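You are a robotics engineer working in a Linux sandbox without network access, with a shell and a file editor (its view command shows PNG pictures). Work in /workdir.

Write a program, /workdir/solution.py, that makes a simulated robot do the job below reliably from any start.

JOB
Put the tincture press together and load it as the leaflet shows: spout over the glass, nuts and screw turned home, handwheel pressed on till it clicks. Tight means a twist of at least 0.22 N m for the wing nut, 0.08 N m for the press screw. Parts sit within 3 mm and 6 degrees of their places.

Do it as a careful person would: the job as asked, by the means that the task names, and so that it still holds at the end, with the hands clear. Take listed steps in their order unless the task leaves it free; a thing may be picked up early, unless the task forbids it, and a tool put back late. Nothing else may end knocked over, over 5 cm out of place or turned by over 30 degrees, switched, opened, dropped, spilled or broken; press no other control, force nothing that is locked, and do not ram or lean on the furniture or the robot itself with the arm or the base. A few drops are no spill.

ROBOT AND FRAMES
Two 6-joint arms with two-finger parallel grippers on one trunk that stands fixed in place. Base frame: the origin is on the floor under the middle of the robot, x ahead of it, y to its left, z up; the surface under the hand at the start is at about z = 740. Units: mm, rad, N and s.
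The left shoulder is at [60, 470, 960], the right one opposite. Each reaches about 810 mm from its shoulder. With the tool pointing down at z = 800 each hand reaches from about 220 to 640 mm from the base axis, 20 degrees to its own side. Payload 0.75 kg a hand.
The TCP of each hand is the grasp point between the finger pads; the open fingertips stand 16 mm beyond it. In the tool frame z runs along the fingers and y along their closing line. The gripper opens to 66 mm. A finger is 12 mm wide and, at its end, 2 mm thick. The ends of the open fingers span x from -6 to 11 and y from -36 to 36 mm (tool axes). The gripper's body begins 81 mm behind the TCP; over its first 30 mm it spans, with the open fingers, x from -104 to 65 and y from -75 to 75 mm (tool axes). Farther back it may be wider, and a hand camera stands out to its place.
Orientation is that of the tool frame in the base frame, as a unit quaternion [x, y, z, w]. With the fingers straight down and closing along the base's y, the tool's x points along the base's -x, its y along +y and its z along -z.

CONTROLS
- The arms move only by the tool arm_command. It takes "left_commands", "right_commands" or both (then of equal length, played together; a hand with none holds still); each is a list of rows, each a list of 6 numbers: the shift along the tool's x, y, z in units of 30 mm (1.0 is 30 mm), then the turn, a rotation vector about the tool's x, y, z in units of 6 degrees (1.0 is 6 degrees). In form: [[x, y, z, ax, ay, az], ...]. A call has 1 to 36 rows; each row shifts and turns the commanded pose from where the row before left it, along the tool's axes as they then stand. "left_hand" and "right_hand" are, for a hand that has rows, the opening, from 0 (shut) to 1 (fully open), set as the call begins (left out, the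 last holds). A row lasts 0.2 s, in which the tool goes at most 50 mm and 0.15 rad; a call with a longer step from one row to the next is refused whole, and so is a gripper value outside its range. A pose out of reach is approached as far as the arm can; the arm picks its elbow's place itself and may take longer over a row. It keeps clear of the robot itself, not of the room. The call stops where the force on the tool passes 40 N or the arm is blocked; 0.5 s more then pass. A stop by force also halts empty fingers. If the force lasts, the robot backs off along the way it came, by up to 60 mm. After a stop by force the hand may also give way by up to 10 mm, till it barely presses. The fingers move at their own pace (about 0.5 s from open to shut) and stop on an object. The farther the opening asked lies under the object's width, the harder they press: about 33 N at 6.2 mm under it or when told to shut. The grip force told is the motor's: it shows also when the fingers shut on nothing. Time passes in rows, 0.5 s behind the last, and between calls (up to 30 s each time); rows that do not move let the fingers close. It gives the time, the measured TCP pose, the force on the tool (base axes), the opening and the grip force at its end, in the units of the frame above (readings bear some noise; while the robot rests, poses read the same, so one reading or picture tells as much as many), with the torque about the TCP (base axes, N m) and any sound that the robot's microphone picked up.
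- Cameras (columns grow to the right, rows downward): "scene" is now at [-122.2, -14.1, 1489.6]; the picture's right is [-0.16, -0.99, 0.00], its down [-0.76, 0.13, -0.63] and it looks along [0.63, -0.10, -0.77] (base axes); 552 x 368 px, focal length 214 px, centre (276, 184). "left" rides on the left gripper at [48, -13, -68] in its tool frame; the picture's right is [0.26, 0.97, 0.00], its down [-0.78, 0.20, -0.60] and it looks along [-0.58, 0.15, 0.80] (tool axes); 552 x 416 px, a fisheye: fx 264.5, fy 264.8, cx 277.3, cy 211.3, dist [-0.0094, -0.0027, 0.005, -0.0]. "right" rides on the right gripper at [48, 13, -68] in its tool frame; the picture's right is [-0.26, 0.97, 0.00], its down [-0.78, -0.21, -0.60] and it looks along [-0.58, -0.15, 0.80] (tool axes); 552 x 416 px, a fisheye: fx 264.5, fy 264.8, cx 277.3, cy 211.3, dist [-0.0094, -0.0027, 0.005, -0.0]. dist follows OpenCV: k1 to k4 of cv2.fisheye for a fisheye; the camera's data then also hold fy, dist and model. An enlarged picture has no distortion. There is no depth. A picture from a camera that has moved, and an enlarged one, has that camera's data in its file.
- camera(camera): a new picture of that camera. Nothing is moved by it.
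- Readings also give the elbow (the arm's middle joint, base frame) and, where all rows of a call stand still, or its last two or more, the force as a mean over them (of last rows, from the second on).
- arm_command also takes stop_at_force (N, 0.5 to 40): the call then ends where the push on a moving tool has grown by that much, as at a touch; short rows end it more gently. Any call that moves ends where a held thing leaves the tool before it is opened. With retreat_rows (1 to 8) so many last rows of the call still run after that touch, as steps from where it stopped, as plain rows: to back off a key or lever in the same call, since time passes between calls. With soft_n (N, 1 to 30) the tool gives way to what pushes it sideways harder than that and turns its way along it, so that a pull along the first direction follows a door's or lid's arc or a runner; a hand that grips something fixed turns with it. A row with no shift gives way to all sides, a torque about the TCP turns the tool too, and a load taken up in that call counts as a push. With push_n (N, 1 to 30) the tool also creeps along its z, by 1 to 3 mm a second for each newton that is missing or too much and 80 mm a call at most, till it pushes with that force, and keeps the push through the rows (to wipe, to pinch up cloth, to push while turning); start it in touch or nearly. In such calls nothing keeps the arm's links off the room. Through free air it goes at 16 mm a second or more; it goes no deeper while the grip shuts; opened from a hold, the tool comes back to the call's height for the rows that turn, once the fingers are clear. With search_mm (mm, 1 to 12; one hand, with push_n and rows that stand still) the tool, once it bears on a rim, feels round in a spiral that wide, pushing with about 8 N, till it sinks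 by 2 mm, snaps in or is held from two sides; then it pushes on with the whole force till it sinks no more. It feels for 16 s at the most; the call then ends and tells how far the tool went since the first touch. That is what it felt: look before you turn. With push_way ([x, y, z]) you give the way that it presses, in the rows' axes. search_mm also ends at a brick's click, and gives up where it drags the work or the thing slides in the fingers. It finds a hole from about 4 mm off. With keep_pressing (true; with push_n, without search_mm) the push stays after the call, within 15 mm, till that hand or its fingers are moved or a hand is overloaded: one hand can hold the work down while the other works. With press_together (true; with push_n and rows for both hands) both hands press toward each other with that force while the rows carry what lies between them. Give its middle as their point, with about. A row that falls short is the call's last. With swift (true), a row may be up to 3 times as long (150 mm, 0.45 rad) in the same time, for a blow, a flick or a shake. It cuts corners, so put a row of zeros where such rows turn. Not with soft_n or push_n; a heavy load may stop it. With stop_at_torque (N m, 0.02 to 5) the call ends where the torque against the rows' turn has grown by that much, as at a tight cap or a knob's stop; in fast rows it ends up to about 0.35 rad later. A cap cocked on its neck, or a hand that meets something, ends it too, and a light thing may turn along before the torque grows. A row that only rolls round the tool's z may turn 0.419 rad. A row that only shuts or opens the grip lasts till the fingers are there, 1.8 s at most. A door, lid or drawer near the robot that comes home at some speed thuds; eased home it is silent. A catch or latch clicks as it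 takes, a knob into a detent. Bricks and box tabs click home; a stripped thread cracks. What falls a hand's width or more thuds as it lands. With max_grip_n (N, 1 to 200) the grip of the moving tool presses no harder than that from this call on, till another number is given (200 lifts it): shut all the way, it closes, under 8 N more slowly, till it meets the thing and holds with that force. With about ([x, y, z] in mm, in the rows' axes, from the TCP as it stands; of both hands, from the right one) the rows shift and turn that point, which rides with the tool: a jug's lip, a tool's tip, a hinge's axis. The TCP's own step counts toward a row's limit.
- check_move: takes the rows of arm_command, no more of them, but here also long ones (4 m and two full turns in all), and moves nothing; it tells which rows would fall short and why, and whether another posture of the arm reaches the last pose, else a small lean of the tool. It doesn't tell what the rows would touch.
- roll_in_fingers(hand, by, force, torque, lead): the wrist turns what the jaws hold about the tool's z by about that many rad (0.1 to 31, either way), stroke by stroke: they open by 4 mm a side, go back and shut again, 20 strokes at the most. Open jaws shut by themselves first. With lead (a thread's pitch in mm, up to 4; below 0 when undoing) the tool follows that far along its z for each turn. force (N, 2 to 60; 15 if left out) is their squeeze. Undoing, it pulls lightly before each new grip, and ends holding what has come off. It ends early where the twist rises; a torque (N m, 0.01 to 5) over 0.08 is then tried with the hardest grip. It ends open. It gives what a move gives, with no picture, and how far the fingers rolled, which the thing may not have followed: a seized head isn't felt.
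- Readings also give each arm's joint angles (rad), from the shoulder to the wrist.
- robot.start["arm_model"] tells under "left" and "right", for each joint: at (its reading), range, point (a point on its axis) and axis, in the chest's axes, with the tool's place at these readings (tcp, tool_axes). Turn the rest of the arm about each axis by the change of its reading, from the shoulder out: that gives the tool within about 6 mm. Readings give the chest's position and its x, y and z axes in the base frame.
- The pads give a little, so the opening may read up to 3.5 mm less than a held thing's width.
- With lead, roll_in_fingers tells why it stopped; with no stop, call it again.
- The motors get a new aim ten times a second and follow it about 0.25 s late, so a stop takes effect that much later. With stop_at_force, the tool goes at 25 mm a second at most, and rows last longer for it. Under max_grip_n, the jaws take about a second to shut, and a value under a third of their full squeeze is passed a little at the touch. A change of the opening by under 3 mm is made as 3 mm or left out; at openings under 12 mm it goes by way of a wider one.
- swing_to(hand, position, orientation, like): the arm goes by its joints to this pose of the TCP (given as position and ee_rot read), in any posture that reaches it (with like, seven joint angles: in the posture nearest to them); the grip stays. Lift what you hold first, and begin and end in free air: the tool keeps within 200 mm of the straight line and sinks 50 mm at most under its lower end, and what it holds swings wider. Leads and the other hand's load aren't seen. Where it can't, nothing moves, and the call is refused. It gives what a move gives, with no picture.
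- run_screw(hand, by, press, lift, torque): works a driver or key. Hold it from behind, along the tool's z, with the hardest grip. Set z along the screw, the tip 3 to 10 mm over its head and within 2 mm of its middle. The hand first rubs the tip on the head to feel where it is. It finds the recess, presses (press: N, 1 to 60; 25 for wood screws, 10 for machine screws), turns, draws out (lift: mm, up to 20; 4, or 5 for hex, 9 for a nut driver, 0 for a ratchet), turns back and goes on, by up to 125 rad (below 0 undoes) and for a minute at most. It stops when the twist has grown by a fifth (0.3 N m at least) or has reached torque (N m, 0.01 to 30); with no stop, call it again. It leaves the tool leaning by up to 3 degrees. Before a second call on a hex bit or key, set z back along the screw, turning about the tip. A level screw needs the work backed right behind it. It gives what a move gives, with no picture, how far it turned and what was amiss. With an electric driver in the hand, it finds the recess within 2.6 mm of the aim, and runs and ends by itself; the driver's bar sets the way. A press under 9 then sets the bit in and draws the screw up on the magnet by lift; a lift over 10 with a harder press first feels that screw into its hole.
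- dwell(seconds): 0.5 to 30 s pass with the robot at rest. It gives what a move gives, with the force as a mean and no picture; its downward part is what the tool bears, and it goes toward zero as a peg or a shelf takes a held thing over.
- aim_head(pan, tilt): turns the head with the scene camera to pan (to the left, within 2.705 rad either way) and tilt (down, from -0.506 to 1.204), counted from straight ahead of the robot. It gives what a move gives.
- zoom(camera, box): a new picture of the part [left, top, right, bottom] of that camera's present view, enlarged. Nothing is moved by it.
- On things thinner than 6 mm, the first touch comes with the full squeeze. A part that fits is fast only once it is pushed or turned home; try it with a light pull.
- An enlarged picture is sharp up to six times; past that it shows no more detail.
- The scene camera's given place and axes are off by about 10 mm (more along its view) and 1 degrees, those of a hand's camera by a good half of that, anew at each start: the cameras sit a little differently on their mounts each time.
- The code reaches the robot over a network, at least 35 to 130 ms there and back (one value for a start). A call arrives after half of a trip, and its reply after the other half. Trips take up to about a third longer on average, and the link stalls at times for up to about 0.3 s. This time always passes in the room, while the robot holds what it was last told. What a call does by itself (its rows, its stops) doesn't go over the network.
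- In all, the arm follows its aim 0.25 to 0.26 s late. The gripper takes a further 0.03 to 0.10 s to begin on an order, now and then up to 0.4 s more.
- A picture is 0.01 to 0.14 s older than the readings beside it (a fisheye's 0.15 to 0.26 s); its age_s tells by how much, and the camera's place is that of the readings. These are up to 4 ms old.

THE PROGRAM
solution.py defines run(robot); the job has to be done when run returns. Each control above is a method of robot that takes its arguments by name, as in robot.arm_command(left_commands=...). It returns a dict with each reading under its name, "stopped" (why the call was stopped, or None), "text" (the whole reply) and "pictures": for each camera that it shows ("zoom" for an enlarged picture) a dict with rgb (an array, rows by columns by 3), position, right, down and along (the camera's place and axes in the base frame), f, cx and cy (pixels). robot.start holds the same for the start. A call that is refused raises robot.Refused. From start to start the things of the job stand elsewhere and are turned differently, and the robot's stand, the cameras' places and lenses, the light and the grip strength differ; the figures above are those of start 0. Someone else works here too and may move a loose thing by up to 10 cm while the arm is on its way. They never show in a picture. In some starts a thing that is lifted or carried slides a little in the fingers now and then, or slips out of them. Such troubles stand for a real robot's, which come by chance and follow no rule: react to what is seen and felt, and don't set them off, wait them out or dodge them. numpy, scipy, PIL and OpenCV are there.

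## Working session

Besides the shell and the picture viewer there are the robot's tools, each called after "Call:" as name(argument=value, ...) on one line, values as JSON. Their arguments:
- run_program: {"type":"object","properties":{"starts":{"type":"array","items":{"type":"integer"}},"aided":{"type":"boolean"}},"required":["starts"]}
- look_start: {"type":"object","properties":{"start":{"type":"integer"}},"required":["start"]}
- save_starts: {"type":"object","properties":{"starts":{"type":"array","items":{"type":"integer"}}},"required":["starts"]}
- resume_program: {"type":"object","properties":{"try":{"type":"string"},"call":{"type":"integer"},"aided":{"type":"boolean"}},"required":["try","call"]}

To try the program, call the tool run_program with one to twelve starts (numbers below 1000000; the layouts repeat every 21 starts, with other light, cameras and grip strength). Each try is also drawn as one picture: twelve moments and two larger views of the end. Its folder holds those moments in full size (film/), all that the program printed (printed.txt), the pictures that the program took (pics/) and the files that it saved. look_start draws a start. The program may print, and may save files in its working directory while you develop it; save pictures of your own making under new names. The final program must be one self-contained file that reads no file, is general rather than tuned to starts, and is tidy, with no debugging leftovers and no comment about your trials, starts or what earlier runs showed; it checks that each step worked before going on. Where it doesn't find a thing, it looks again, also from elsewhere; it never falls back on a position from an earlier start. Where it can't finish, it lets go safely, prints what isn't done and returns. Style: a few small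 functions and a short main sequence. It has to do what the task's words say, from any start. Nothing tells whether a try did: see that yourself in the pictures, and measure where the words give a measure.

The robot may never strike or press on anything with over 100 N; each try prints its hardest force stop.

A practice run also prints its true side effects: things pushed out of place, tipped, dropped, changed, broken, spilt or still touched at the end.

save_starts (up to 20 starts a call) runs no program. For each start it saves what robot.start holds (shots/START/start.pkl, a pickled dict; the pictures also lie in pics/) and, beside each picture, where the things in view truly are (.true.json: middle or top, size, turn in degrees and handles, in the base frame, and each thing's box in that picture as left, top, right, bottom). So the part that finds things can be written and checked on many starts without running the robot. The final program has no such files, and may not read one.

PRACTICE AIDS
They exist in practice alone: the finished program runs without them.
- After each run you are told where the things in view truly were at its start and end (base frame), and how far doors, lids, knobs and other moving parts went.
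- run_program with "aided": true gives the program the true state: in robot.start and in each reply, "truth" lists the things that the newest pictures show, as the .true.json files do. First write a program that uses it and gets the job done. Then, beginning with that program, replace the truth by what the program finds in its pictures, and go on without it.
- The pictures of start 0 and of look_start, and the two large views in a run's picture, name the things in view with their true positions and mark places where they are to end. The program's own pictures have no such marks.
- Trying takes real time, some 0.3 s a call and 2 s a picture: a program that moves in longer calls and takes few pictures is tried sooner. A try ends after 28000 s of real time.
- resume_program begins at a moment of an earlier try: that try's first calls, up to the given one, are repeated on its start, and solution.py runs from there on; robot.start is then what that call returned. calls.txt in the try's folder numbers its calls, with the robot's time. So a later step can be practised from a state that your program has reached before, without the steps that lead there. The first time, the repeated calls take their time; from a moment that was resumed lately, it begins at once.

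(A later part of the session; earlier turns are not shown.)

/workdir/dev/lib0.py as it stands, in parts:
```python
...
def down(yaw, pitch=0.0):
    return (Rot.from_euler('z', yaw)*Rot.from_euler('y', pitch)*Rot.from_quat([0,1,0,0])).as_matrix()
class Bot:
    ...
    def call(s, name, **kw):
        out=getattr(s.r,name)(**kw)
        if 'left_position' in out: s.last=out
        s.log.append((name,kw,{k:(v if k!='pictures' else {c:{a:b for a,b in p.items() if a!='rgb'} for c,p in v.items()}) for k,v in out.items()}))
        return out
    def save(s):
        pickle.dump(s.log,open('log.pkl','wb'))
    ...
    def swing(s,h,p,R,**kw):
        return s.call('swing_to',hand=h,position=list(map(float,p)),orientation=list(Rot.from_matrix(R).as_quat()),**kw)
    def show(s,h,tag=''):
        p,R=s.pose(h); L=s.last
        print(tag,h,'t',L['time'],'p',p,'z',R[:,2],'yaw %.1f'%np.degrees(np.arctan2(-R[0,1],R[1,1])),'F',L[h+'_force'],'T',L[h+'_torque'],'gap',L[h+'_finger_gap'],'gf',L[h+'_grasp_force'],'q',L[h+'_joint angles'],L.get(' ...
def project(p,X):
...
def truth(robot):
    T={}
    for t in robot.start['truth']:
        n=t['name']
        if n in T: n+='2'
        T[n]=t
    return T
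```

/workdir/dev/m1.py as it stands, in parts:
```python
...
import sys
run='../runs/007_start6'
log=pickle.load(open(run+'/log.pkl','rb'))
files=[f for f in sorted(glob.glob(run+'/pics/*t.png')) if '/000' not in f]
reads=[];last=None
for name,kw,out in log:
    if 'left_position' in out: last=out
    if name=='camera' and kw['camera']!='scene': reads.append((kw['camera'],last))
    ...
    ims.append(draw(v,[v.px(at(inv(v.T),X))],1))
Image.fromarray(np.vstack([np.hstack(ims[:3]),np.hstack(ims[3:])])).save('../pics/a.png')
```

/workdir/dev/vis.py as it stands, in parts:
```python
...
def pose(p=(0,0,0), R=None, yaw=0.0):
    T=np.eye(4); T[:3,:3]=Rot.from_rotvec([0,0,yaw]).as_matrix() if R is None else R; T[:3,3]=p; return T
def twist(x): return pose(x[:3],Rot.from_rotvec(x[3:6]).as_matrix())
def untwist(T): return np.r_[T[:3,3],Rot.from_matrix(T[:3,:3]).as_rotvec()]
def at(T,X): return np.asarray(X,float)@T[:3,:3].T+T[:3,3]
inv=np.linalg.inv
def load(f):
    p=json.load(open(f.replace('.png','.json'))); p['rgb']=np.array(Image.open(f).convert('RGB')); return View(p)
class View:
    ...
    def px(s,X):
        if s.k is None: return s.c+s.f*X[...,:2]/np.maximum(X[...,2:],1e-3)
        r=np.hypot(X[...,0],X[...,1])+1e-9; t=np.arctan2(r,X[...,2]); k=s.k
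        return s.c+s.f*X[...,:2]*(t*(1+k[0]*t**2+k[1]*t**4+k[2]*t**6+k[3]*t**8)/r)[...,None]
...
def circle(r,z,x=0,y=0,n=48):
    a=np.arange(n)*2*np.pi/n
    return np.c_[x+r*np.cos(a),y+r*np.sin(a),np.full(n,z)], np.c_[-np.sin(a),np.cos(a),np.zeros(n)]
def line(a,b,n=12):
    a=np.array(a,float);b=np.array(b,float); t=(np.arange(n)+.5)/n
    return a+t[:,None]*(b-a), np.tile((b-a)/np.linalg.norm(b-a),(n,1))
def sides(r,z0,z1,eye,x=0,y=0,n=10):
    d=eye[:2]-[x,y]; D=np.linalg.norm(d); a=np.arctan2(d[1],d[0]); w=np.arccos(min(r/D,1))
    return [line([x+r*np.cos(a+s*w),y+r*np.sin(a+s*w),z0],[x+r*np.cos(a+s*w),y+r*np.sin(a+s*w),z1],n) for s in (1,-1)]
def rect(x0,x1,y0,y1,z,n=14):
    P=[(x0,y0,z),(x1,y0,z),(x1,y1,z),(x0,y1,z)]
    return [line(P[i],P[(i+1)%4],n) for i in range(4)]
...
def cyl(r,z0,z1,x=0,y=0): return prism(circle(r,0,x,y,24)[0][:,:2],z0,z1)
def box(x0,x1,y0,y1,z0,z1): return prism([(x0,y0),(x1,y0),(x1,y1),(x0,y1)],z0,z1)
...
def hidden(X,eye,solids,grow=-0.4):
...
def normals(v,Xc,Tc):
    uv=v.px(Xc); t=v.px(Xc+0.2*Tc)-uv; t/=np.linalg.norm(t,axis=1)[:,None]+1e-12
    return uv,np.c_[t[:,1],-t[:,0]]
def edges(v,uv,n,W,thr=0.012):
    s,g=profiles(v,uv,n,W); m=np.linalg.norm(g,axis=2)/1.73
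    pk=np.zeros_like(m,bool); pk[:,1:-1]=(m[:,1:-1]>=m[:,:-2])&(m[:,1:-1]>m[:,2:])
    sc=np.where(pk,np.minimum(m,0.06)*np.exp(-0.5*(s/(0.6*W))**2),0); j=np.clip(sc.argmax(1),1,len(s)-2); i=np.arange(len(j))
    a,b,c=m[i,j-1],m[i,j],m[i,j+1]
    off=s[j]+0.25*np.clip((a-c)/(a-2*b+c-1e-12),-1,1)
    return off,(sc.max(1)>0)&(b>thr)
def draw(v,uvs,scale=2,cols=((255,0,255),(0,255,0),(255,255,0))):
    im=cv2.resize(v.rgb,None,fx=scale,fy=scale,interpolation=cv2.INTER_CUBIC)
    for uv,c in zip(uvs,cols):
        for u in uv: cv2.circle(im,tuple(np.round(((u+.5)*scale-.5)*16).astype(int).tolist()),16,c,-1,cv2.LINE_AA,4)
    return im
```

View /workdir/pics/a.png

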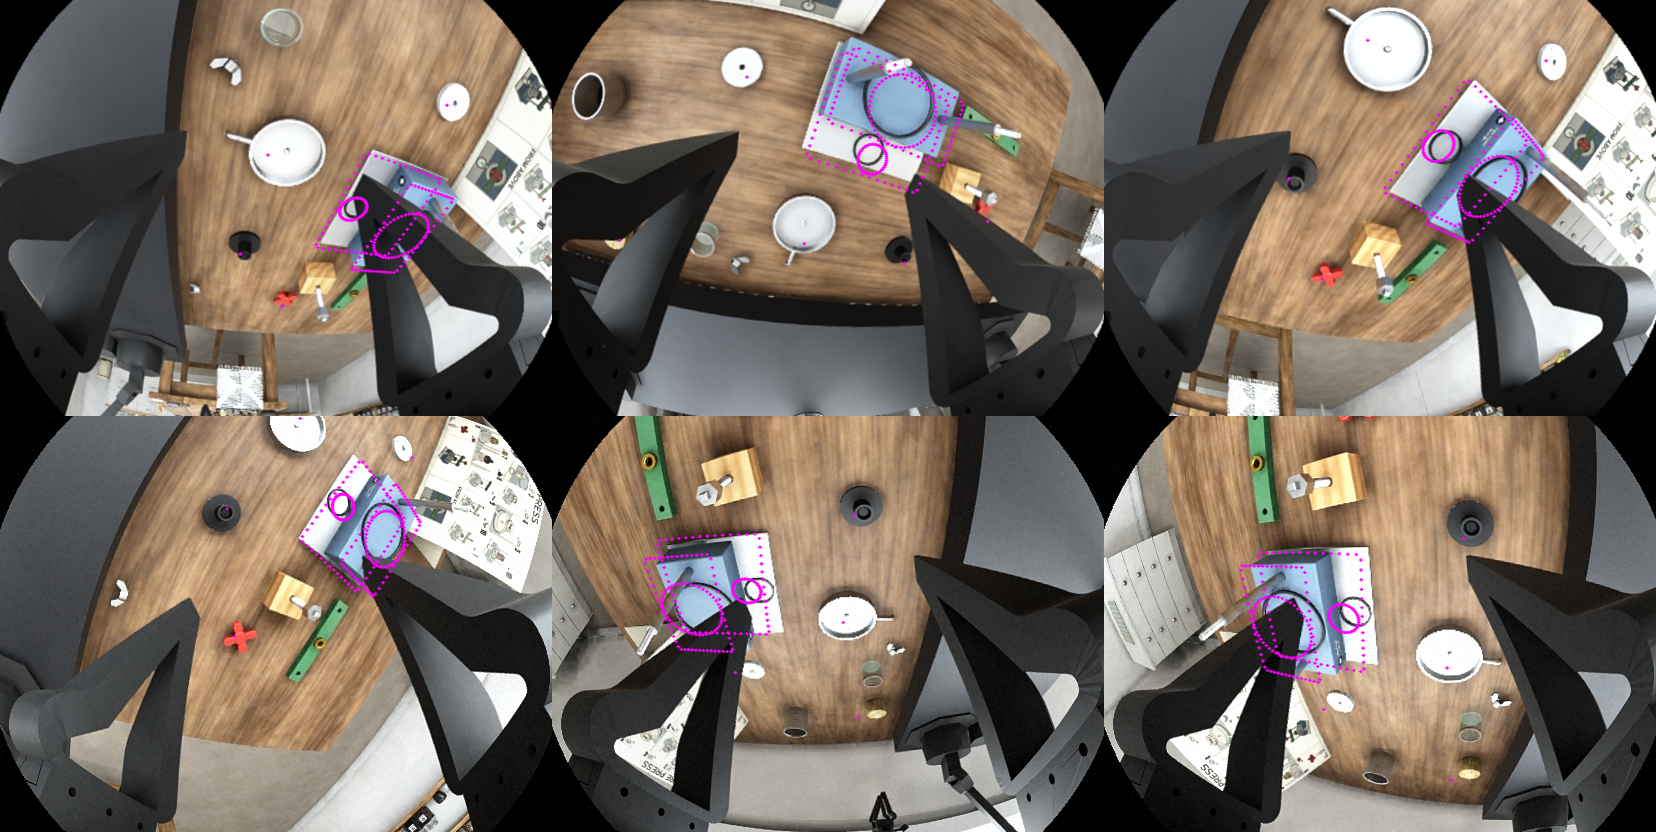

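```bash
cd /workdir/dev; cat > m2.py <<'EOF'
from vis import *
import sys
from scipy.sparse import lil_matrix
run='../runs/007_start6'
log=pickle.load(open(run+'/log.pkl','rb'))
files=[f for f in sorted(glob.glob(run+'/pics/*t.png')) if '/000' not in f]
reads=[];last=None
for name,kw,out in log:
    if 'left_position' in out: last=out
    if name=='camera' and kw['camera']!='scene': reads.append((kw['camera'],last))
V=[load(f) for f in files]
masks={}
for h in ('left','right'):
    m=np.percentile(np.array([v.rgb.mean(2) for v,r in zip(V,reads) if r[0]==h]),70,axis=0)
    sd=np.array([v.rgb[...,0].astype(float)-v.rgb[...,2] for v,r in zip(V,reads) if r[0]==h]).std(0)
    masks[h]=cv2.dilate((sd<7).astype(np.uint8),np.ones((9,9)))>0
D=dict(pt=4.,hx=95.,y0=-27.5,y1=82.,H=54.,px=75.,py=25.,sh=175.,pr=7.,sr=4.,gy=-57.,Ro=53.,Ri=48.,Rh=4.,go=25.,gi=22.,gh=3.,
  bx=516.,by=40.,ba=-93.,dx=531.,dy=258.,pax=317.,pay=111.,par=46.,pah=18.,plx=293.,ply=-83.,plh=6.,sx=465.,sy=472.,cx=570.,cy=-203.,ca=86.,ch=14.,hox=452.,hoy=-149.,hoa=-86.)
def model(D,eye):
    g=type('o',(),D); Tb=pose([g.bx,g.by,740],yaw=np.radians(g.ba)); e=at(inv(Tb),eye)
    E=rect(-100,100,-86,86,g.pt)+rect(-g.hx,g.hx,g.y0,g.y1,g.H)+rect(-g.hx,g.hx,g.y0,g.y1,g.pt)[:1]
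    E+=[line((x,y,g.pt),(x,y,g.H),5) for x in (-g.hx,g.hx) for y in (g.y0,g.y1)]
    def ring(ro,ri,z0,z1,y,n):
        P,T=circle(ro,0,0,y,n); o=np.c_[T[:,1],-T[:,0]]; f=((e[:2]-P[:,:2])*o).sum(1)>0
        P[:,2]=np.where(f,z0,z1); Q,_=circle(ri,0,0,y,n); Q[:,2]=np.where(f,z1,z0); return [(P,T),(Q,T)]
    E+=ring(g.Ro,g.Ri,g.H,g.H+g.Rh,g.py,40)+ring(g.go,g.gi,g.pt,g.pt+g.gh,g.gy,24)
    for s in (-1,1): E+=sides(g.pr,g.H,g.sh,e,s*g.px,g.py,14)+sides(g.sr,g.sh,209,e,s*g.px,g.py,6)+[circle(g.sr,209,s*g.px,g.py,8)]
    S=[box(-g.hx,g.hx,g.y0,g.y1,0,g.H)]+[cyl(g.pr,0,g.sh,s*g.px,g.py) for s in (-1,1)]+[cyl(g.sr,0,209,s*g.px,g.py) for s in (-1,1)]
    X=np.vstack([a for a,b in E]);T=np.vstack([b for a,b in E]); vis=~hidden(X,e,S)
    X=at(Tb,X);T=T@Tb[:3,:3].T
    E=[circle(29,750,g.dx,g.dy,24),circle(g.par,740+g.pah,g.pax,g.pay,32),circle(29,740+g.plh,g.plx,g.ply,24),circle(33,805,g.sx,g.sy,24)]
    vs=[]
    for (P,Tn),c in zip(E,[(g.dx,g.dy),(g.pax,g.pay),(g.plx,g.ply),(g.sx,g.sy)]):
        o=np.c_[Tn[:,1],-Tn[:,0]]; f=((eye[:2]-P[:,:2])*o).sum(1)>0
        vs.append(~f)
    for Tq,Es in ((pose([g.cx,g.cy,740],yaw=np.radians(g.ca)),rect(-92,92,-15,15,g.ch,10)),(pose([g.hox,g.hoy,740],yaw=np.radians(g.hoa)),rect(-30,30,-30,30,40,8))):
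        for P,Tn in Es:
            P=at(Tq,P);Tn=Tn@Tq[:3,:3].T; E.append((P,Tn)); o=np.c_[Tn[:,1],-Tn[:,0]]; vs.append(((eye[:2]-P[:,:2])*o).sum(1)<0)
    return np.vstack([X]+[a for a,b in E]),np.vstack([T]+[b for a,b in E]),np.concatenate([vis]+vs)
def usable(v,h,uv):
    ok=(uv[:,0]>5)&(uv[:,0]<546)&(uv[:,1]>5)&(uv[:,1]<410)
    i=np.clip(uv.astype(int),0,[551,415]); return ok&~masks[h][i[:,1],i[:,0]]
Ts=[]
for v,(h,r) in zip(V,reads):
    X,T,vis=model(D,v.T[:3,3]); Xc=at(inv(v.T),X[vis]); Tc=T[vis]@v.T[:3,:3]
    gx=cv2.Sobel(v.img,cv2.CV_32F,1,0)/8; gy=cv2.Sobel(v.img,cv2.CV_32F,0,1)/8
    uv,n=normals(v,Xc,Tc); ok=usable(v,h,uv); Xc=Xc[ok];n=n[ok]
    g=np.radians(np.arange(-4.5,4.6,0.3)); G=np.array([(a,b,c) for a in g for b in g for c in np.radians([-3,-2,-1,0,1,2,3])])
    U=v.px(np.einsum('kij,nj->kni',Rot.from_rotvec(G).as_matrix(),Xc)); U=np.clip(np.round(U).astype(int),0,[551,415])
    sc=np.minimum(np.linalg.norm(gx[U[...,1],U[...,0]]*n[:,:1]+gy[U[...,1],U[...,0]]*n[:,1:],axis=2),0.1)*~masks[h][U[...,1],U[...,0]]
    b=sc.sum(1).argmax(); Ts.append(v.T@inv(twist(np.r_[0,0,0,G[b]])))
keys=list(D); D0=dict(D)
sig={k:3. for k in keys}
for k in 'bx by dx dy plx ply sx sy cx cy hox hoy ba ca hoa'.split(): sig[k]=0.2
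sig['pax']=sig['pay']=5
for it,W in enumerate([5,4,4,3,3,2,2,2]):
    nk=len(keys); A=np.zeros((nk+6*len(V),)*2); bb=np.zeros(len(A)); tot=[]
    for i,(v,(h,r)) in enumerate(zip(V,reads)):
        Tcw=inv(Ts[i]); X,T,vis=model(D,Ts[i][:3,3]); Xc=at(Tcw,X); uv,n=normals(v,Xc,T@Tcw[:3,:3].T)
        off,ok=edges(v,uv,n,W); ok&=vis&usable(v,h,uv)
        J=np.zeros((len(X),nk+6))
        if it>1:
          for j,k in enumerate(keys):
            D2=dict(D);D2[k]+=0.01; J[:,j]=((v.px(at(Tcw,model(D2,Ts[i][:3,3])[0]))-uv)*n).sum(1)/0.01
        for j in range(6):
            e=np.zeros(6);e[j]=1e-4; J[:,nk+j]=((v.px(at(twist(e),Xc))-uv)*n).sum(1)/1e-4
        w=ok/(1+(off/(0.3*W))**2)**2*(np.abs(J[:,:nk]).max(1)<30); idx=np.r_[np.arange(nk),nk+6*i+np.arange(6)]
        A[np.ix_(idx,idx)]+=J.T@(J*w[:,None]); bb[idx]+=J.T@(w*off); tot.append(np.median(np.abs(off[ok])))
        if it==7: v.dbg=(uv[ok],uv[ok]+off[ok,None]*n[ok])
    for j,k in enumerate(keys): A[j,j]+=1/sig[k]**2; bb[j]+=(D0[k]-D[k])/sig[k]**2
    A[np.arange(nk,len(A)),np.arange(nk,len(A))]+=np.tile([1e-2]*3+[10]*3,len(V))
    x=np.linalg.solve(A,bb)
    for j,k in enumerate(keys): D[k]+=x[j]
    for i in range(len(V)): Ts[i]=Ts[i]@inv(twist(x[nk+6*i:nk+6*i+6]))
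    print(W,np.median(tot),max(tot))
print({k:round(float(x),2) for k,x in D.items()})
for v,T,(h,r),t in zip(V,Ts,reads,tot):
    Tt=pose(r[h+'_position'],Rot.from_quat(r[h+'_ee_rot']).as_matrix()); E=T@inv(v.T)
    print(h,'%.2f'%t,'dcam',T[:3,3]-v.T[:3,3],'drot w',np.degrees(untwist(E)[3:]),'tool',Tt[:3,:3].T@np.degrees(untwist(E)[3:]),np.array(r[h+'_joint angles'])[[0,1,3,4,5,6]])
pickle.dump([(h,r,v.T,T,t) for v,T,(h,r),t in zip(V,Ts,reads,tot)],open('poses7.pkl','wb'))
ims=[draw(V[i],V[i].dbg[:1],1.5) for i in (1,10,14,31)]
Image.fromarray(np.vstack([np.hstack(ims[:2]),np.hstack(ims[2:])])).save('../pics/a.png')
EOF
time python3 m2.py
```

```text
5 0.8104480840265751 1.215313509106636
4 0.6745490059256554 0.9739064443856478
4 0.600502522662282 0.9305054768919945
3 0.347246378660202 0.6905795633792877
3 0.26284585893154144 0.5536760035902262
2 0.23361842706799507 0.40870650857686996
2 0.21499019488692284 0.34175974130630493
2 0.20273318141698837 0.32212478667497635
{'pt': 7.77, 'hx': 93.49, 'y0': -30.07, 'y1': 82.38, 'H': 54.84, 'px': 74.97, 'py': 26.76, 'sh': 175.0, 'pr': 6.84, 'sr': 3.42, 'gy': -57.63, 'Ro': 54.66, 'Ri': 50.55, 'Rh': 3.86, 'go': 25.27, 'gi': 21.72, 'gh': 3.42, 'bx': 515.9, 'by': 39.9, 'ba': -92.84, 'dx': 531.06, 'dy': 257.79, 'pax': 317.05, 'pay': 111.08, 'par': 46.08, 'pah': 18.65, 'plx': 292.9, 'ply': -83.22, 'plh': 7.45, 'sx': 465.1, 'sy': 472.07, 'cx': 570.1, 'cy': -202.77, 'ca': 86.06, 'ch': 15.69, 'hox': 451.94, 'hoy': -148.76, 'hoa': -85.96}
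left 0.22 dcam [ 4.   -1.29  3.07] drot w [-1.64  1.95  0.07] tool [ 1.91 -1.65 -0.33] [ 0.93 -0.15  1.98 -0.07  1.23 -0.64]
left 0.20 dcam [ 0.66  1.14 -0.01] drot w [-1.75  1.98 -0.48] tool [-1.68 -2.07 -0.28] [ 0.68  0.26  1.27 -0.13  1.3  -2.4 ]
left 0.19 dcam [6.41 2.81 5.28] drot w [-1.26  2.48 -0.32] tool [ 2.73 -0.57  0.31] [ 1.18  0.43  1.22 -0.24  1.51 -0.09]
left 0.16 dcam [5.7  8.28 3.56] drot w [-2.19  0.95 -0.75] tool [1.88 1.46 0.78] [0.45 0.42 0.99 0.21 1.74 0.66]
left 0.21 dcam [ 4.76 -0.18  0.66] drot w [-2.29  1.64 -0.43] tool [ 0.83 -2.7   0.34] [ 0.61  0.33  1.19 -0.03  1.59 -1.29]
left 0.21 dcam [ 1.79 -1.36 -0.4 ] drot w [-1.87  1.7  -0.47] tool [-1.23 -2.25 -0.12] [ 0.5   0.2   1.33 -0.14  1.33 -2.29]
left 0.17 dcam [5.77 0.99 2.43] drot w [-1.97  2.07 -0.6 ] tool [ 1.84 -1.96  1.14] [ 0.92  0.62  0.8   0.01  1.92 -0.71]
left 0.24 dcam [3.85 5.01 3.09] drot w [-1.61  0.81  0.12] tool [ 1.42  0.58 -0.96] [ 0.56 -0.33  1.99  0.17  0.96  0.49]
left 0.32 dcam [6.19 5.92 4.99] drot w [-1.45  0.94  0.91] tool [ 1.05  0.56 -1.55] [ 0.56 -0.3   2.38  0.59  0.64  0.45]
left 0.24 dcam [ 4.86 -1.5   0.46] drot w [-2.61  0.96 -0.19] tool [ 0.34 -2.75  0.32] [ 0.37  0.2   1.41  0.21  1.58 -1.45]
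left 0.24 dcam [6.55 1.45 2.46] drot w [-2.32  0.99 -0.49] tool [ 1.83 -1.74  0.46] [ 0.51  0.47  0.99  0.25  1.64 -0.68]
left 0.24 dcam [3.21 2.   3.5 ] drot w [-0.05  2.9  -0.13] tool [-2.86  0.45  0.23] [ 1.24  0.42  0.96 -0.29  1.7   2.64]
left 0.27 dcam [0.21 0.16 2.23] drot w [-1.71  1.22  0.17] tool [-1.35 -1.24 -1.04] [ 0.35  0.17  1.68  0.13  0.87 -2.73]
left 0.26 dcam [4.86 0.31 3.19] drot w [-2.16  1.3  -0.17] tool [ 1.15 -2.24 -0.25] [ 0.63  0.28  1.37  0.2   1.31 -1.04]
left 0.14 dcam [7.54 1.91 3.54] drot w [-1.47  2.69 -0.59] tool [ 2.61 -1.58  0.67] [ 1.09  0.31  1.2  -0.27  1.67 -0.5 ]
left 0.27 dcam [ 3.97 -0.26  1.91] drot w [-2.54  0.7  -0.32] tool [ 0.2  -2.64  0.18] [ 0.42  0.29  1.28  0.29  1.48 -1.39]
left 0.18 dcam [6.8  1.06 3.71] drot w [-1.23  2.79 -0.49] tool [ 2.45 -1.77  0.64] [ 1.19  0.25  1.29 -0.29  1.67 -0.55]
left 0.18 dcam [6.52 7.53 3.74] drot w [-2.07  1.3  -0.86] tool [2.23 0.99 0.89] [0.64 0.39 0.97 0.11 1.79 0.48]
left 0.17 dcam [5.08 8.26 6.93] drot w [-0.98  2.66 -0.18] tool [0.76 2.73 0.21] [ 1.1   0.21  1.44 -0.46  1.46  1.25]
left 0.19 dcam [2.8  7.18 2.86] drot w [-1.37  1.8   0.06] tool [-1.33  1.48 -1.09] [0.68 0.02 1.64 0.08 1.01 2.03]
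left 0.19 dcam [2.1  8.19 5.99] drot w [-1.57  1.75 -0.51] tool [-0.13  2.35  0.51] [0.84 0.48 1.   0.09 1.66 1.61]
left 0.29 dcam [ 3.66 -1.41  4.35] drot w [-2.03  0.75 -0.  ] tool [-0.48 -1.97 -0.76] [ 0.29  0.16  1.56  0.34  1.08 -1.92]
right 0.20 dcam [-1.67  0.73  1.76] drot w [-1.   -0.35 -4.47] tool [ 1.48 -0.28  4.34] [ 0.64  0.26  1.42  0.37  1.54 -0.95]
right 0.28 dcam [-5.47  6.8   4.17] drot w [ 1.25 -1.06 -4.08] tool [ 0.9  -1.27  4.11] [ 1.11  0.47  1.2  -0.05  1.39 -0.12]
right 0.25 dcam [-5.69  2.43  2.9 ] drot w [ 2.63 -0.49 -2.73] tool [ 1.64 -0.57  3.41] [ 0.86 -0.07  2.08 -0.27  0.76 -1.16]
right 0.19 dcam [-1.68  8.13  3.64] drot w [ 1.23 -0.91 -3.95] tool [-0.21 -1.4   4.  ] [ 0.99  0.37  1.24 -0.11  1.33  0.85]
right 0.14 dcam [3.23 4.8  8.63] drot w [ 1.08  0.9  -3.86] tool [-0.61 -0.37  4.05] [ 0.97 -0.19  1.82  0.06  1.08  1.6 ]
right 0.20 dcam [-4.56  2.22  3.04] drot w [ 0.56 -1.01 -4.3 ] tool [ 1.65 -0.31  4.12] [ 0.82  0.19  1.43  0.11  1.46 -1.03]
right 0.27 dcam [-3.94  2.12  2.27] drot w [ 2.3  -1.59 -3.27] tool [ 1.46 -1.22  3.86] [ 1.04  0.34  1.33 -0.26  1.46 -0.7 ]
right 0.20 dcam [-2.2   6.24  2.82] drot w [ 0.47 -0.1  -4.38] tool [ 0.39 -1.52  4.12] [0.85 0.5  1.06 0.21 1.33 0.32]
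right 0.18 dcam [-3.7   2.48  4.48] drot w [ 0.83 -0.81 -4.25] tool [ 1.51 -0.28  4.13] [ 0.85 -0.01  1.59  0.07  1.45 -1.03]
right 0.14 dcam [-2.15  3.22  4.94] drot w [-0.51  0.9  -4.36] tool [ 0.98 -1.15  4.22] [ 0.82  0.11  1.54  0.53  1.25 -0.22]
right 0.13 dcam [-3.72  1.29  2.07] drot w [ 1.69 -1.82 -3.57] tool [ 1.74 -0.03  3.99] [ 0.82  0.2   1.41 -0.2   1.49 -1.37]
right 0.18 dcam [2.3  5.33 4.87] drot w [ 0.39 -0.18 -4.21] tool [-0.52 -0.98  4.08] [0.79 0.07 1.53 0.09 1.31 1.31]
right 0.16 dcam [-5.68 -1.34  1.18] drot w [ 0.21 -1.72 -4.44] tool [1.98 0.29 4.33] [ 0.62  0.5   0.97  0.11  1.8  -1.57]
right 0.22 dcam [-4.11  0.29  3.16] drot w [ 1.45 -0.35 -3.63] tool [1.23 0.51 3.69] [ 0.58  0.12  1.72  0.07  0.97 -1.81]
right 0.29 dcam [-4.59  1.13  1.2 ] drot w [ 1.64 -0.37 -4.12] tool [ 1.47 -1.13  4.04] [ 0.78  0.62  0.84  0.1   1.4  -0.77]
right 0.19 dcam [-5.21  2.91  2.53] drot w [ 2.91 -0.44 -3.13] tool [ 1.56 -0.48  3.97] [ 1.05  0.42  1.1  -0.32  1.28 -1.14]
right 0.19 dcam [-4.83  1.21  3.45] drot w [ 1.79 -0.69 -4.  ] tool [1.69 0.1  4.1 ] [ 0.97  0.33  1.21 -0.05  1.42 -1.43]
right 0.24 dcam [-5.66  3.82  2.48] drot w [ 2.71 -1.04 -3.35] tool [ 1.47 -1.06  4.05] [ 1.11  0.63  0.84 -0.3   1.47 -0.69]
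right 0.22 dcam [-2.23  6.9   6.98] drot w [ 1.81  0.31 -3.35] tool [-0.79 -0.62  3.68] [ 1.04  0.03  1.89 -0.18  0.8   1.36]
right 0.16 dcam [-2.43  6.81  2.08] drot w [ 1.26 -1.6  -3.89] tool [ 0.55 -1.66  4.02] [ 0.84  0.28  1.25 -0.15  1.45  0.32]
right 0.21 dcam [-3.1   8.17  6.76] drot w [ 2.91 -0.07 -2.8 ] tool [-0.96 -0.68  3.86] [ 1.13  0.3   1.35 -0.49  1.08  1.38]
right 0.18 dcam [-1.17  6.2   3.03] drot w [ 0.68 -0.54 -4.02] tool [ 0.25 -1.52  3.81] [0.66 0.13 1.64 0.08 1.06 0.55]
real	1m8.509s
user	1m29.296s
sys	0m4.535s
```

View /workdir/pics/a.png

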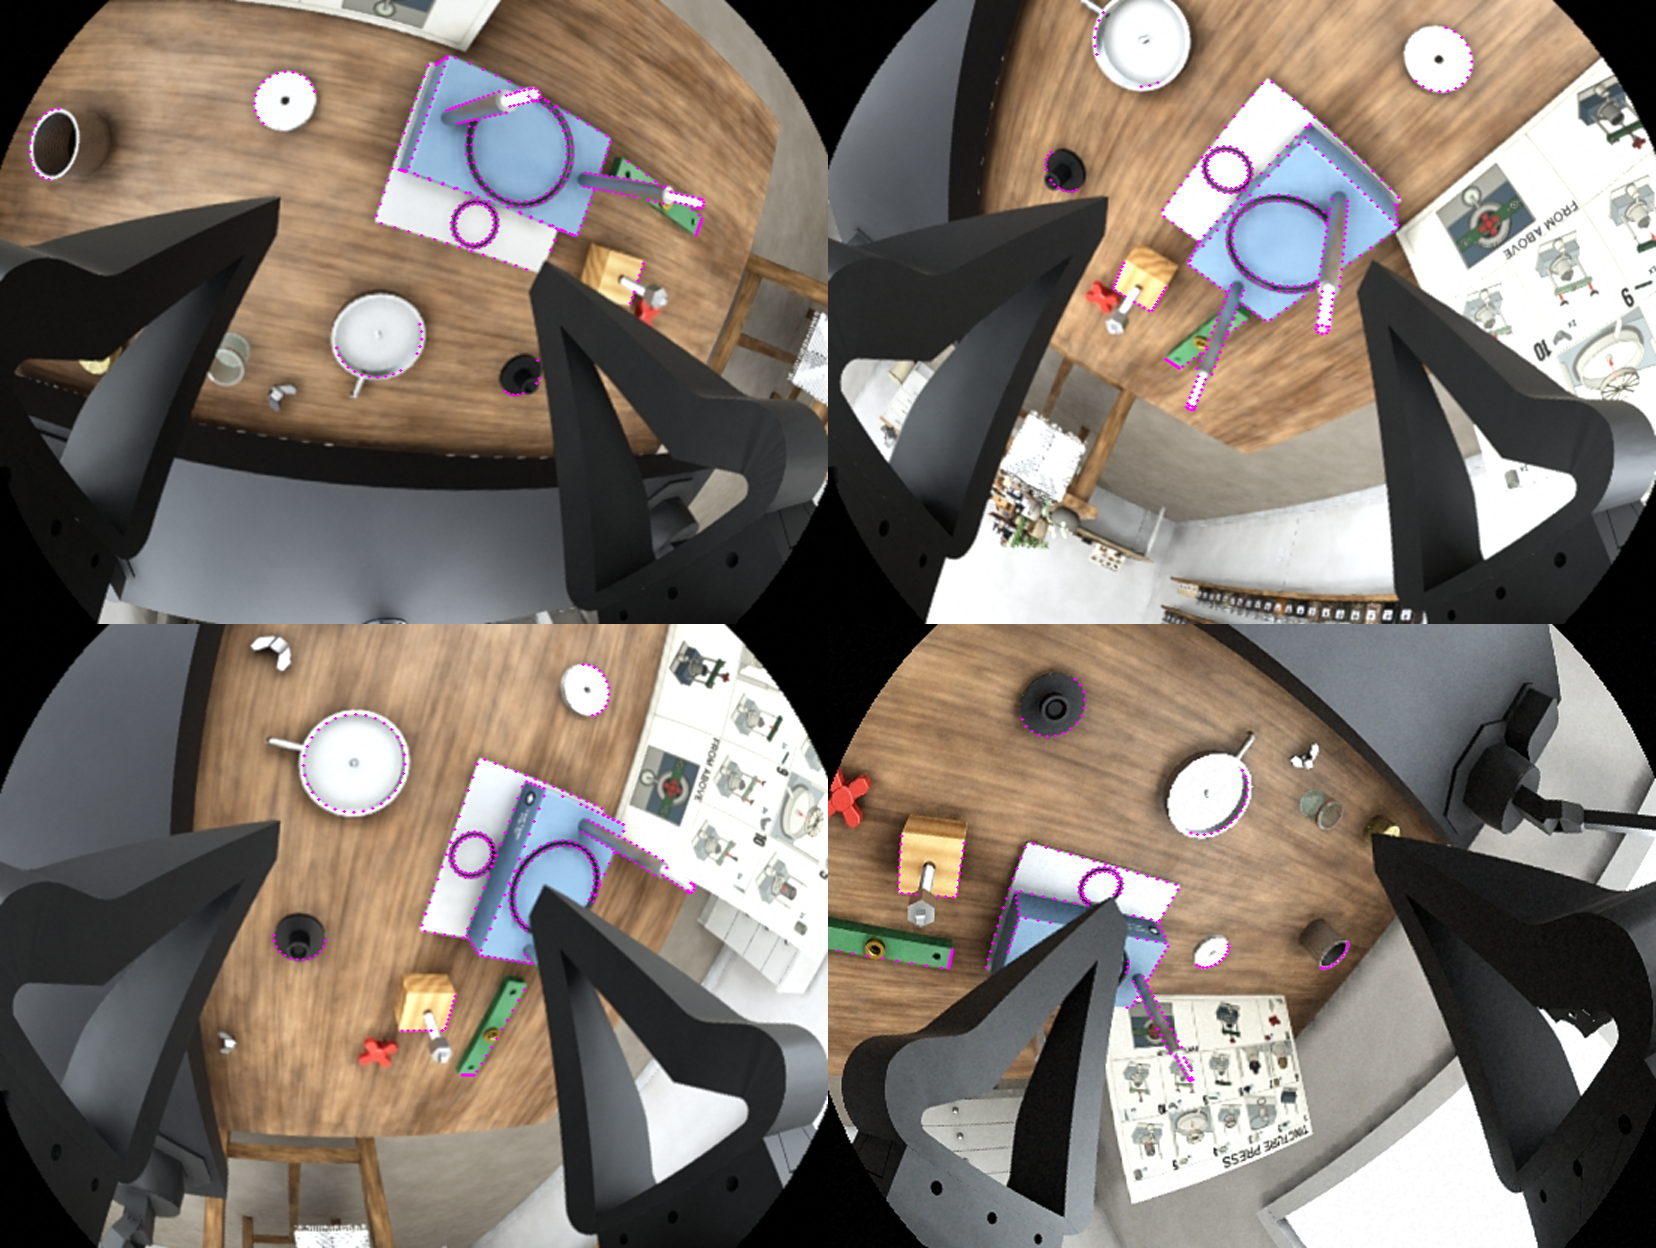

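```bash
cd /workdir/dev; cat > m3.py <<'EOF'
from vis import *
P=pickle.load(open('poses7.pkl','rb'))
S=pickle.load(open('../shots/6/start.pkl','rb'))
I=[0,1,3,4,5,6]
def fk(h,q,joints=False):
    m=S['arm_model'][h]; T=pose([0,0,960]); Js=[]
    for k,i in enumerate(I):
        a=np.array(m['axis'][i]);p=np.array(m['point'][i]); R=Rot.from_rotvec(a/np.linalg.norm(a)*(q[k]-m['at'][i])).as_matrix()
        Js.append((T[:3,:3]@a,at(T,p)))
        T=T@pose(p-R@p,R)
    T=T@pose(m['tcp'],Rot.from_matrix(np.array(m['tool_axes']).T).as_matrix())
    return (T,Js) if joints else T
for h in ('left','right'):
    D=[p for p in P if p[0]==h]
    Q=np.array([np.array(p[1][h+'_joint angles'])[I] for p in D])
    Tt=[pose(p[1][h+'_position'],Rot.from_quat(p[1][h+'_ee_rot']).as_matrix()) for p in D]
    e=np.array([untwist(inv(fk(h,q))@T) for q,T in zip(Q,Tt)]); print('fk vs read',e.mean(0),e.std(0)*[1,1,1,57,57,57])
    M=np.array([untwist(inv(T)@p[2]) for T,p in zip(Tt,D)]); print('mount',M.mean(0),M.std(0)*[1,1,1,57,57,57])
    M0=twist(M.mean(0))
    def grav(q):
        T,Js=fk(h,q,True); pts=[(Js[1][1]+Js[2][1])/2,(Js[2][1]+Js[4][1])/2,at(T,[-10,0,-110])]; ms=[0.8,0.9,0.8]; first=[1,2,5]
        return np.array([sum(m*9.81e-3*np.cross(c-p,[0,0,-1])@a for c,m,f in zip(pts,ms,first) if k<=f) for k,(a,p) in enumerate(Js)])
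    G=np.array([grav(q) for q in Q])
    for mode in (0,1,2):
        def res(x):
            r=[]
            for q,g,T,p in zip(Q,G,Tt,D):
                dq=x[:6]+(x[12:18]*g if mode else 0)+(x[18:24]*np.tanh(g/0.02) if mode>1 else 0)
                Tm=fk(h,q+dq)@inv(fk(h,q))@T@twist(x[6:12])@M0
                r.append(untwist(inv(Tm)@p[3])*[1,1,1,300,300,300])
            return np.r_[np.ravel(r),x[:6]/0.1,x[6:9]/10,x[9:12]/0.01,x[12:]/0.05]
        s=least_squares(res,np.zeros(24),loss='soft_l1')
        r=s.fun[:6*len(D)].reshape(-1,6)/[1,1,1,300/57.3,300/57.3,300/57.3]
        print(h,mode,'dq',np.degrees(s.x[:6]),'mount',s.x[6:9],np.degrees(s.x[9:12]),'flex',np.degrees(s.x[12:18]),'lash',np.degrees(s.x[18:]),'rms',r.std(0))
    print(r)
    print(G[:5])
EOF
time python3 m3.py
```

```text
fk vs read [-0.02  0.08 -0.05  0.   -0.   -0.  ] [0.18 0.27 0.34 0.05 0.06 0.06]
mount [ 47.54 -12.52 -67.73  -0.54  -0.42   1.26] [0.33 0.22 0.16 0.06 0.05 0.04]
left 0 dq [-1.29  0.04 -0.44  2.64  0.63 -1.55] mount [-2.85  3.53 -0.87] [-0.07 -0.25  0.03] flex [0. 0. 0. 0. 0. 0.] lash [0. 0. 0. 0. 0. 0.] rms [1.37 1.17 1.65 0.26 0.27 0.14]
left 1 dq [-1.3   0.06 -0.15  2.66  0.63 -1.56] mount [-3.    3.51 -0.21] [-0.07 -0.28  0.03] flex [-0.   -0.01 -0.1   0.64  1.09  5.17] lash [0. 0. 0. 0. 0. 0.] rms [1.38 1.21 1.71 0.2  0.19 0.16]
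left 2 dq [-1.3   0.02 -0.13  2.67  0.67 -1.55] mount [-3.    3.47 -0.02] [-0.06 -0.26  0.03] flex [ 0.   -0.   -0.1   0.39  1.44 -0.75] lash [-0.    0.01 -0.03  0.05 -0.07  0.29] rms [1.33 1.2  1.72 0.2  0.17 0.17]
[[ 0.1   0.11 -1.56 -0.13 -0.03  0.13]
 [-0.32 -0.6  -0.43 -0.02  0.12  0.17]
 [ 0.4  -0.27 -3.25 -0.47 -0.12 -0.04]
 [-1.43  1.28  1.68  0.28  0.14  0.18]
 [ 0.25 -0.44  0.46 -0.04 -0.03 -0.02]
 [ 1.87 -0.73  0.41  0.03 -0.16  0.08]
 [-2.08  0.2  -1.27 -0.11  0.11  0.16]
 [ 0.34 -0.06  0.87 -0.22 -0.33 -0.05]
 [ 0.27  2.48 -1.21  0.26  0.21  0.21]
 [ 0.76 -0.51  1.69  0.24 -0.07 -0.16]
 [-1.05  0.26  1.53  0.19  0.04 -0.12]
 [-3.28 -1.5  -4.35 -0.17  0.17 -0.01]
 [ 1.24  0.2   0.52 -0.18 -0.01 -0.16]
 [-1.36 -0.37  0.06 -0.    0.02 -0.09]
 [ 1.63 -0.26 -2.35 -0.26 -0.02  0.04]
 [-1.11 -1.24  1.32  0.08  0.07 -0.15]
 [ 1.19 -0.57 -3.41 -0.32  0.04  0.03]
 [-0.02  0.97  0.95  0.08 -0.    0.04]
 [ 1.23  4.18  0.23  0.17 -0.58 -0.09]
 [-2.58  0.6   0.07  0.22  0.04  0.23]
 [ 0.25  0.27 -0.65 -0.03 -0.05 -0.04]
 [ 0.04  0.1   1.62  0.12  0.01 -0.57]]
[[ 0.    3.95  3.69 -0.01  0.13 -0.01]
 [ 0.    6.62  3.84  0.04  0.16 -0.01]
 [ 0.    7.43  3.73  0.16  0.06 -0.02]
 [ 0.    7.35  3.69 -0.1   0.05  0.01]
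 [ 0.    6.87  3.72 -0.06  0.05 -0.  ]]
fk vs read [ 0.04 -0.1  -0.19  0.    0.    0.  ] [0.27 0.33 0.3  0.06 0.07 0.07]
mount [ 47.53  12.09 -67.69  -0.45  -0.58   1.76] [0.65 0.3  0.22 0.06 0.06 0.05]
right 0 dq [ 0.35  0.1   0.04 -0.56 -1.35  4.45] mount [ 0.34  0.91 -4.9 ] [ 0.36 -0.23  0.04] flex [0. 0. 0. 0. 0. 0.] lash [0. 0. 0. 0. 0. 0.] rms [1.22 1.26 0.66 0.14 0.13 0.12]
right 1 dq [ 0.35  0.02  2.33 -0.56 -1.35  4.44] mount [ 0.4   0.79 -4.56] [ 0.37 -0.24  0.04] flex [ 0.    0.01 -0.61  0.06  0.4   2.33] lash [0. 0. 0. 0. 0. 0.] rms [1.16 1.19 0.6  0.15 0.13 0.13]
right 2 dq [ 0.36  0.03  1.91 -0.57 -1.41  4.44] mount [ 0.39  0.76 -4.61] [ 0.38 -0.24  0.04] flex [ 0.    0.01 -0.62 -0.28  0.07  0.78] lash [-0.    0.01  0.46  0.07  0.13  0.07] rms [1.2  1.22 0.58 0.15 0.11 0.13]
[[-1.36 -1.56 -0.39  0.26  0.07  0.07]
 [ 0.96  1.9  -0.71  0.11 -0.    0.1 ]
 [ 0.08  1.47  0.16 -0.03  0.03 -0.27]
 [ 0.3  -0.02  0.17 -0.04  0.01 -0.12]
 [ 1.94  0.74 -0.59  0.05 -0.21 -0.05]
 [ 0.9   0.3  -0.18  0.07 -0.12  0.06]
 [-1.78 -1.12 -0.7  -0.21  0.14  0.03]
 [-0.31 -0.96  0.63  0.02  0.03  0.01]
 [-0.27  1.24 -0.38  0.19  0.03  0.18]
 [-0.04  0.21 -0.48  0.03 -0.05  0.15]
 [-0.02 -1.03  0.48 -0.01 -0.1  -0.1 ]
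 [-0.3   0.3   0.31 -0.04 -0.03 -0.01]
 [ 3.94 -2.75  0.63 -0.18 -0.27 -0.22]
 [ 0.29  0.91  0.63  0.18  0.08 -0.05]
 [-0.78 -2.53 -0.67 -0.4   0.15  0.17]
 [-0.83  0.41  1.05 -0.01  0.11  0.1 ]
 [ 0.38  0.85  0.51  0.03 -0.11  0.06]
 [-0.91  0.65 -0.09 -0.12  0.03  0.13]
 [ 0.99 -0.42 -1.4   0.03  0.06 -0.1 ]
 [-0.55 -0.73  0.25 -0.19 -0.11 -0.  ]
 [ 1.02  0.71  0.05  0.12  0.1  -0.06]
 [-0.84 -1.39  0.31 -0.07 -0.01 -0.26]]
[[ 0.    6.44  3.65 -0.31 -0.02  0.02]
 [ 0.    7.68  3.79  0.03  0.13 -0.  ]
 [ 0.    4.39  3.61  0.05  0.27 -0.03]
 [ 0.    7.24  3.87  0.13  0.19  0.01]
 [ 0.    4.01  3.97  0.04  0.29  0.03]]
real	0m28.489s
user	0m28.562s
sys	0m0.072s
```

```bash
cd /workdir; python3 - <<'EOF'
import pickle, numpy as np
for i in range(20):
    s=pickle.load(open(f'shots/{i}/start.pkl','rb'))
    m=s['arm_model']; P=np.array(m['left']['point']); p=s['pictures']
    print(i,s['chest position'],P[1],m['right']['point'][1],np.round([np.linalg.norm(P[3]-P[1]),np.linalg.norm(P[5]-P[3]),np.linalg.norm(P[5]-m['left']['tcp'])],1),p['scene']['position'],p['scene']['f'],p['left']['f'],p['right']['f'],s['left_position'],s['right_position'],s['left_finger_gap'])
EOF
cat > dev/e4.py <<'EOF'
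def run(robot):
    b=Bot(robot); T=truth(robot)
    h='right'
    b.swing('left',[250,500,1000],down(0)); b.swing(h,[400,-130,1000],down(0))
    b.show(h,'swing')
    for i in range(2):
        b.call('arm_command',right_commands=[[0]*6]*2); b.show(h,'still')
    for ax in range(6):
        for sgn,n in ((1,6),(-1,12),(1,6)):
            for i in range(n):
                row=[0]*6; row[ax]=sgn*(1.5/30 if ax<3 else 0.5/6)
                b.call('arm_command',right_commands=[row,[0]*6])
    b.save()
EOF
cat dev/lib0.py dev/e4.py > solution.py
```

```text
0 [-0.0, -0.1, 960.1] [ 60. 470.   0.] [60.0, -470.0, 0.0] [305.9 299.9 199.8] [-122.2  -14.1 1489.6] 213.9 264.5 264.5 [282.8, 61.3, 1057.6] [356.8, -216.3, 1046.7] 66.1
1 [0.0, 0.1, 960.0] [ 60. 470.   0.] [60.0, -470.0, 0.0] [305.8 300.  199.8] [-119.6   -9.4 1492.1] 207.1 264.5 264.5 [320.4, 150.3, 1052.1] [327.4, -132.4, 1046.9] 65.9
2 [-0.0, 0.0, 960.1] [ 60. 470.   0.] [60.0, -470.0, 0.0] [305.9 300.  199.7] [-115.     9.  1499.1] 232.3 264.5 264.5 [411.7, 309.9, 1014.3] [342.2, -81.9, 972.5] 66.0
3 [-0.2, 0.1, 960.0] [ 60. 470.   0.] [60.0, -470.0, 0.0] [305.9 300.  199.7] [-118.9   15.8 1494.5] 260.3 264.5 264.5 [318.7, 153.1, 1019.1] [385.6, -157.1, 973.0] 66.0
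4 [0.2, -0.0, 960.0] [ 60. 470.   0.] [60.0, -470.0, 0.0] [305.9 299.9 199.8] [-119.4   27.2 1497.9] 212.6 264.5 264.5 [340.8, 91.9, 1011.2] [358.0, -215.3, 1059.1] 65.9
5 [0.1, -0.2, 960.0] [ 60. 470.   0.] [60.0, -470.0, 0.0] [305.8 300.1 199.7] [-113.5   -4.8 1501.1] 234.0 264.5 264.5 [346.6, 66.1, 971.3] [370.0, -295.0, 1081.4] 66.1
6 [-0.0, -0.1, 960.0] [ 60. 470.   0.] [60.0, -470.0, 0.0] [305.8 300.  199.7] [-126.9   13.6 1483.8] 283.3 264.5 264.5 [337.0, 107.7, 1013.9] [262.6, -120.8, 1067.9] 65.9
7 [-0.2, -0.1, 960.0] [ 60. 470.   0.] [60.0, -470.0, 0.0] [305.9 300.1 199.7] [-130.    19.9 1481.9] 248.0 264.5 264.5 [404.0, 310.7, 1065.6] [286.7, -24.3, 1038.7] 66.0
8 [-0.0, 0.0, 960.0] [ 60. 470.   0.] [60.0, -470.0, 0.0] [305.9 300.  199.7] [-117.2    2.3 1495. ] 237.7 264.5 264.5 [266.1, 115.3, 1076.2] [326.6, -134.2, 1022.8] 66.0
9 [-0.1, -0.1, 960.1] [ 60. 470.   0.] [60.0, -470.0, 0.0] [305.9 300.  199.8] [-117.    -9.6 1496.1] 257.1 264.5 264.5 [277.8, 81.2, 1050.2] [302.3, -183.2, 1078.6] 65.9
10 [0.1, -0.2, 959.9] [ 60. 470.   0.] [60.0, -470.0, 0.0] [305.8 300.  199.8] [-127.1    7.2 1482.7] 238.3 264.5 264.5 [341.1, 92.7, 1039.1] [404.1, -251.3, 1000.0] 65.9
11 [-0.1, 0.1, 960.0] [ 60. 470.   0.] [60.0, -470.0, 0.0] [305.8 300.  199.8] [-117.    -7.7 1495.7] 282.5 264.5 264.5 [351.7, 12.0, 971.1] [376.8, -355.7, 1036.3] 66.0
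12 [-0.0, -0.1, 959.9] [ 60. 470.   0.] [60.0, -470.0, 0.0] [305.8 300.  199.7] [-125.7  -14.9 1485.4] 223.8 264.5 264.5 [272.0, 100.3, 1057.1] [301.0, -186.3, 1103.7] 65.9
13 [-0.1, -0.0, 960.1] [ 60. 470.   0.] [60.0, -470.0, 0.0] [305.9 299.9 199.7] [-120.1   33.3 1500.1] 217.1 264.5 264.5 [314.1, 163.1, 1097.7] [279.7, -72.5, 1052.7] 65.9
14 [0.0, 0.1, 959.9] [ 60. 470.   0.] [60.0, -470.0, 0.0] [305.9 299.9 199.7] [-133.6   44.4 1489.3] 243.8 264.5 264.5 [295.2, 401.4, 1068.2] [282.5, 47.2, 970.8] 66.0
15 [-0.2, -0.2, 960.1] [ 60. 470.   0.] [60.0, -470.0, 0.0] [305.9 300.  199.7] [-121.6  -21.9 1492.6] 212.6 264.5 264.5 [366.0, 202.7, 1015.5] [339.7, -91.6, 972.8] 65.9
16 [0.1, 0.0, 960.0] [ 60. 470.   0.] [60.0, -470.0, 0.0] [305.8 300.1 199.8] [-113.7   16.9 1503.3] 218.7 264.5 264.5 [322.2, 146.5, 1057.1] [324.8, -138.9, 1050.1] 66.0
17 [0.1, -0.0, 960.0] [ 60. 470.   0.] [60.0, -470.0, 0.0] [305.9 299.9 199.7] [-121.6    6.6 1489.3] 248.7 264.5 264.5 [309.8, 171.6, 1085.4] [338.2, -101.0, 1028.1] 65.9
18 [0.1, 0.2, 960.1] [ 60. 470.   0.] [60.0, -470.0, 0.0] [305.9 300.  199.7] [-130.8   -9.  1479. ] 258.0 264.5 264.5 [272.8, 97.9, 1061.3] [362.7, -207.3, 1051.3] 66.0
19 [0.1, 0.2, 959.8] [ 60. 470.   0.] [60.0, -470.0, 0.0] [305.9 300.  199.8] [-126.5    7.8 1483.4] 228.0 264.5 264.5 [352.2, 5.8, 971.4] [390.1, -296.0, 1019.3] 66.0
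```

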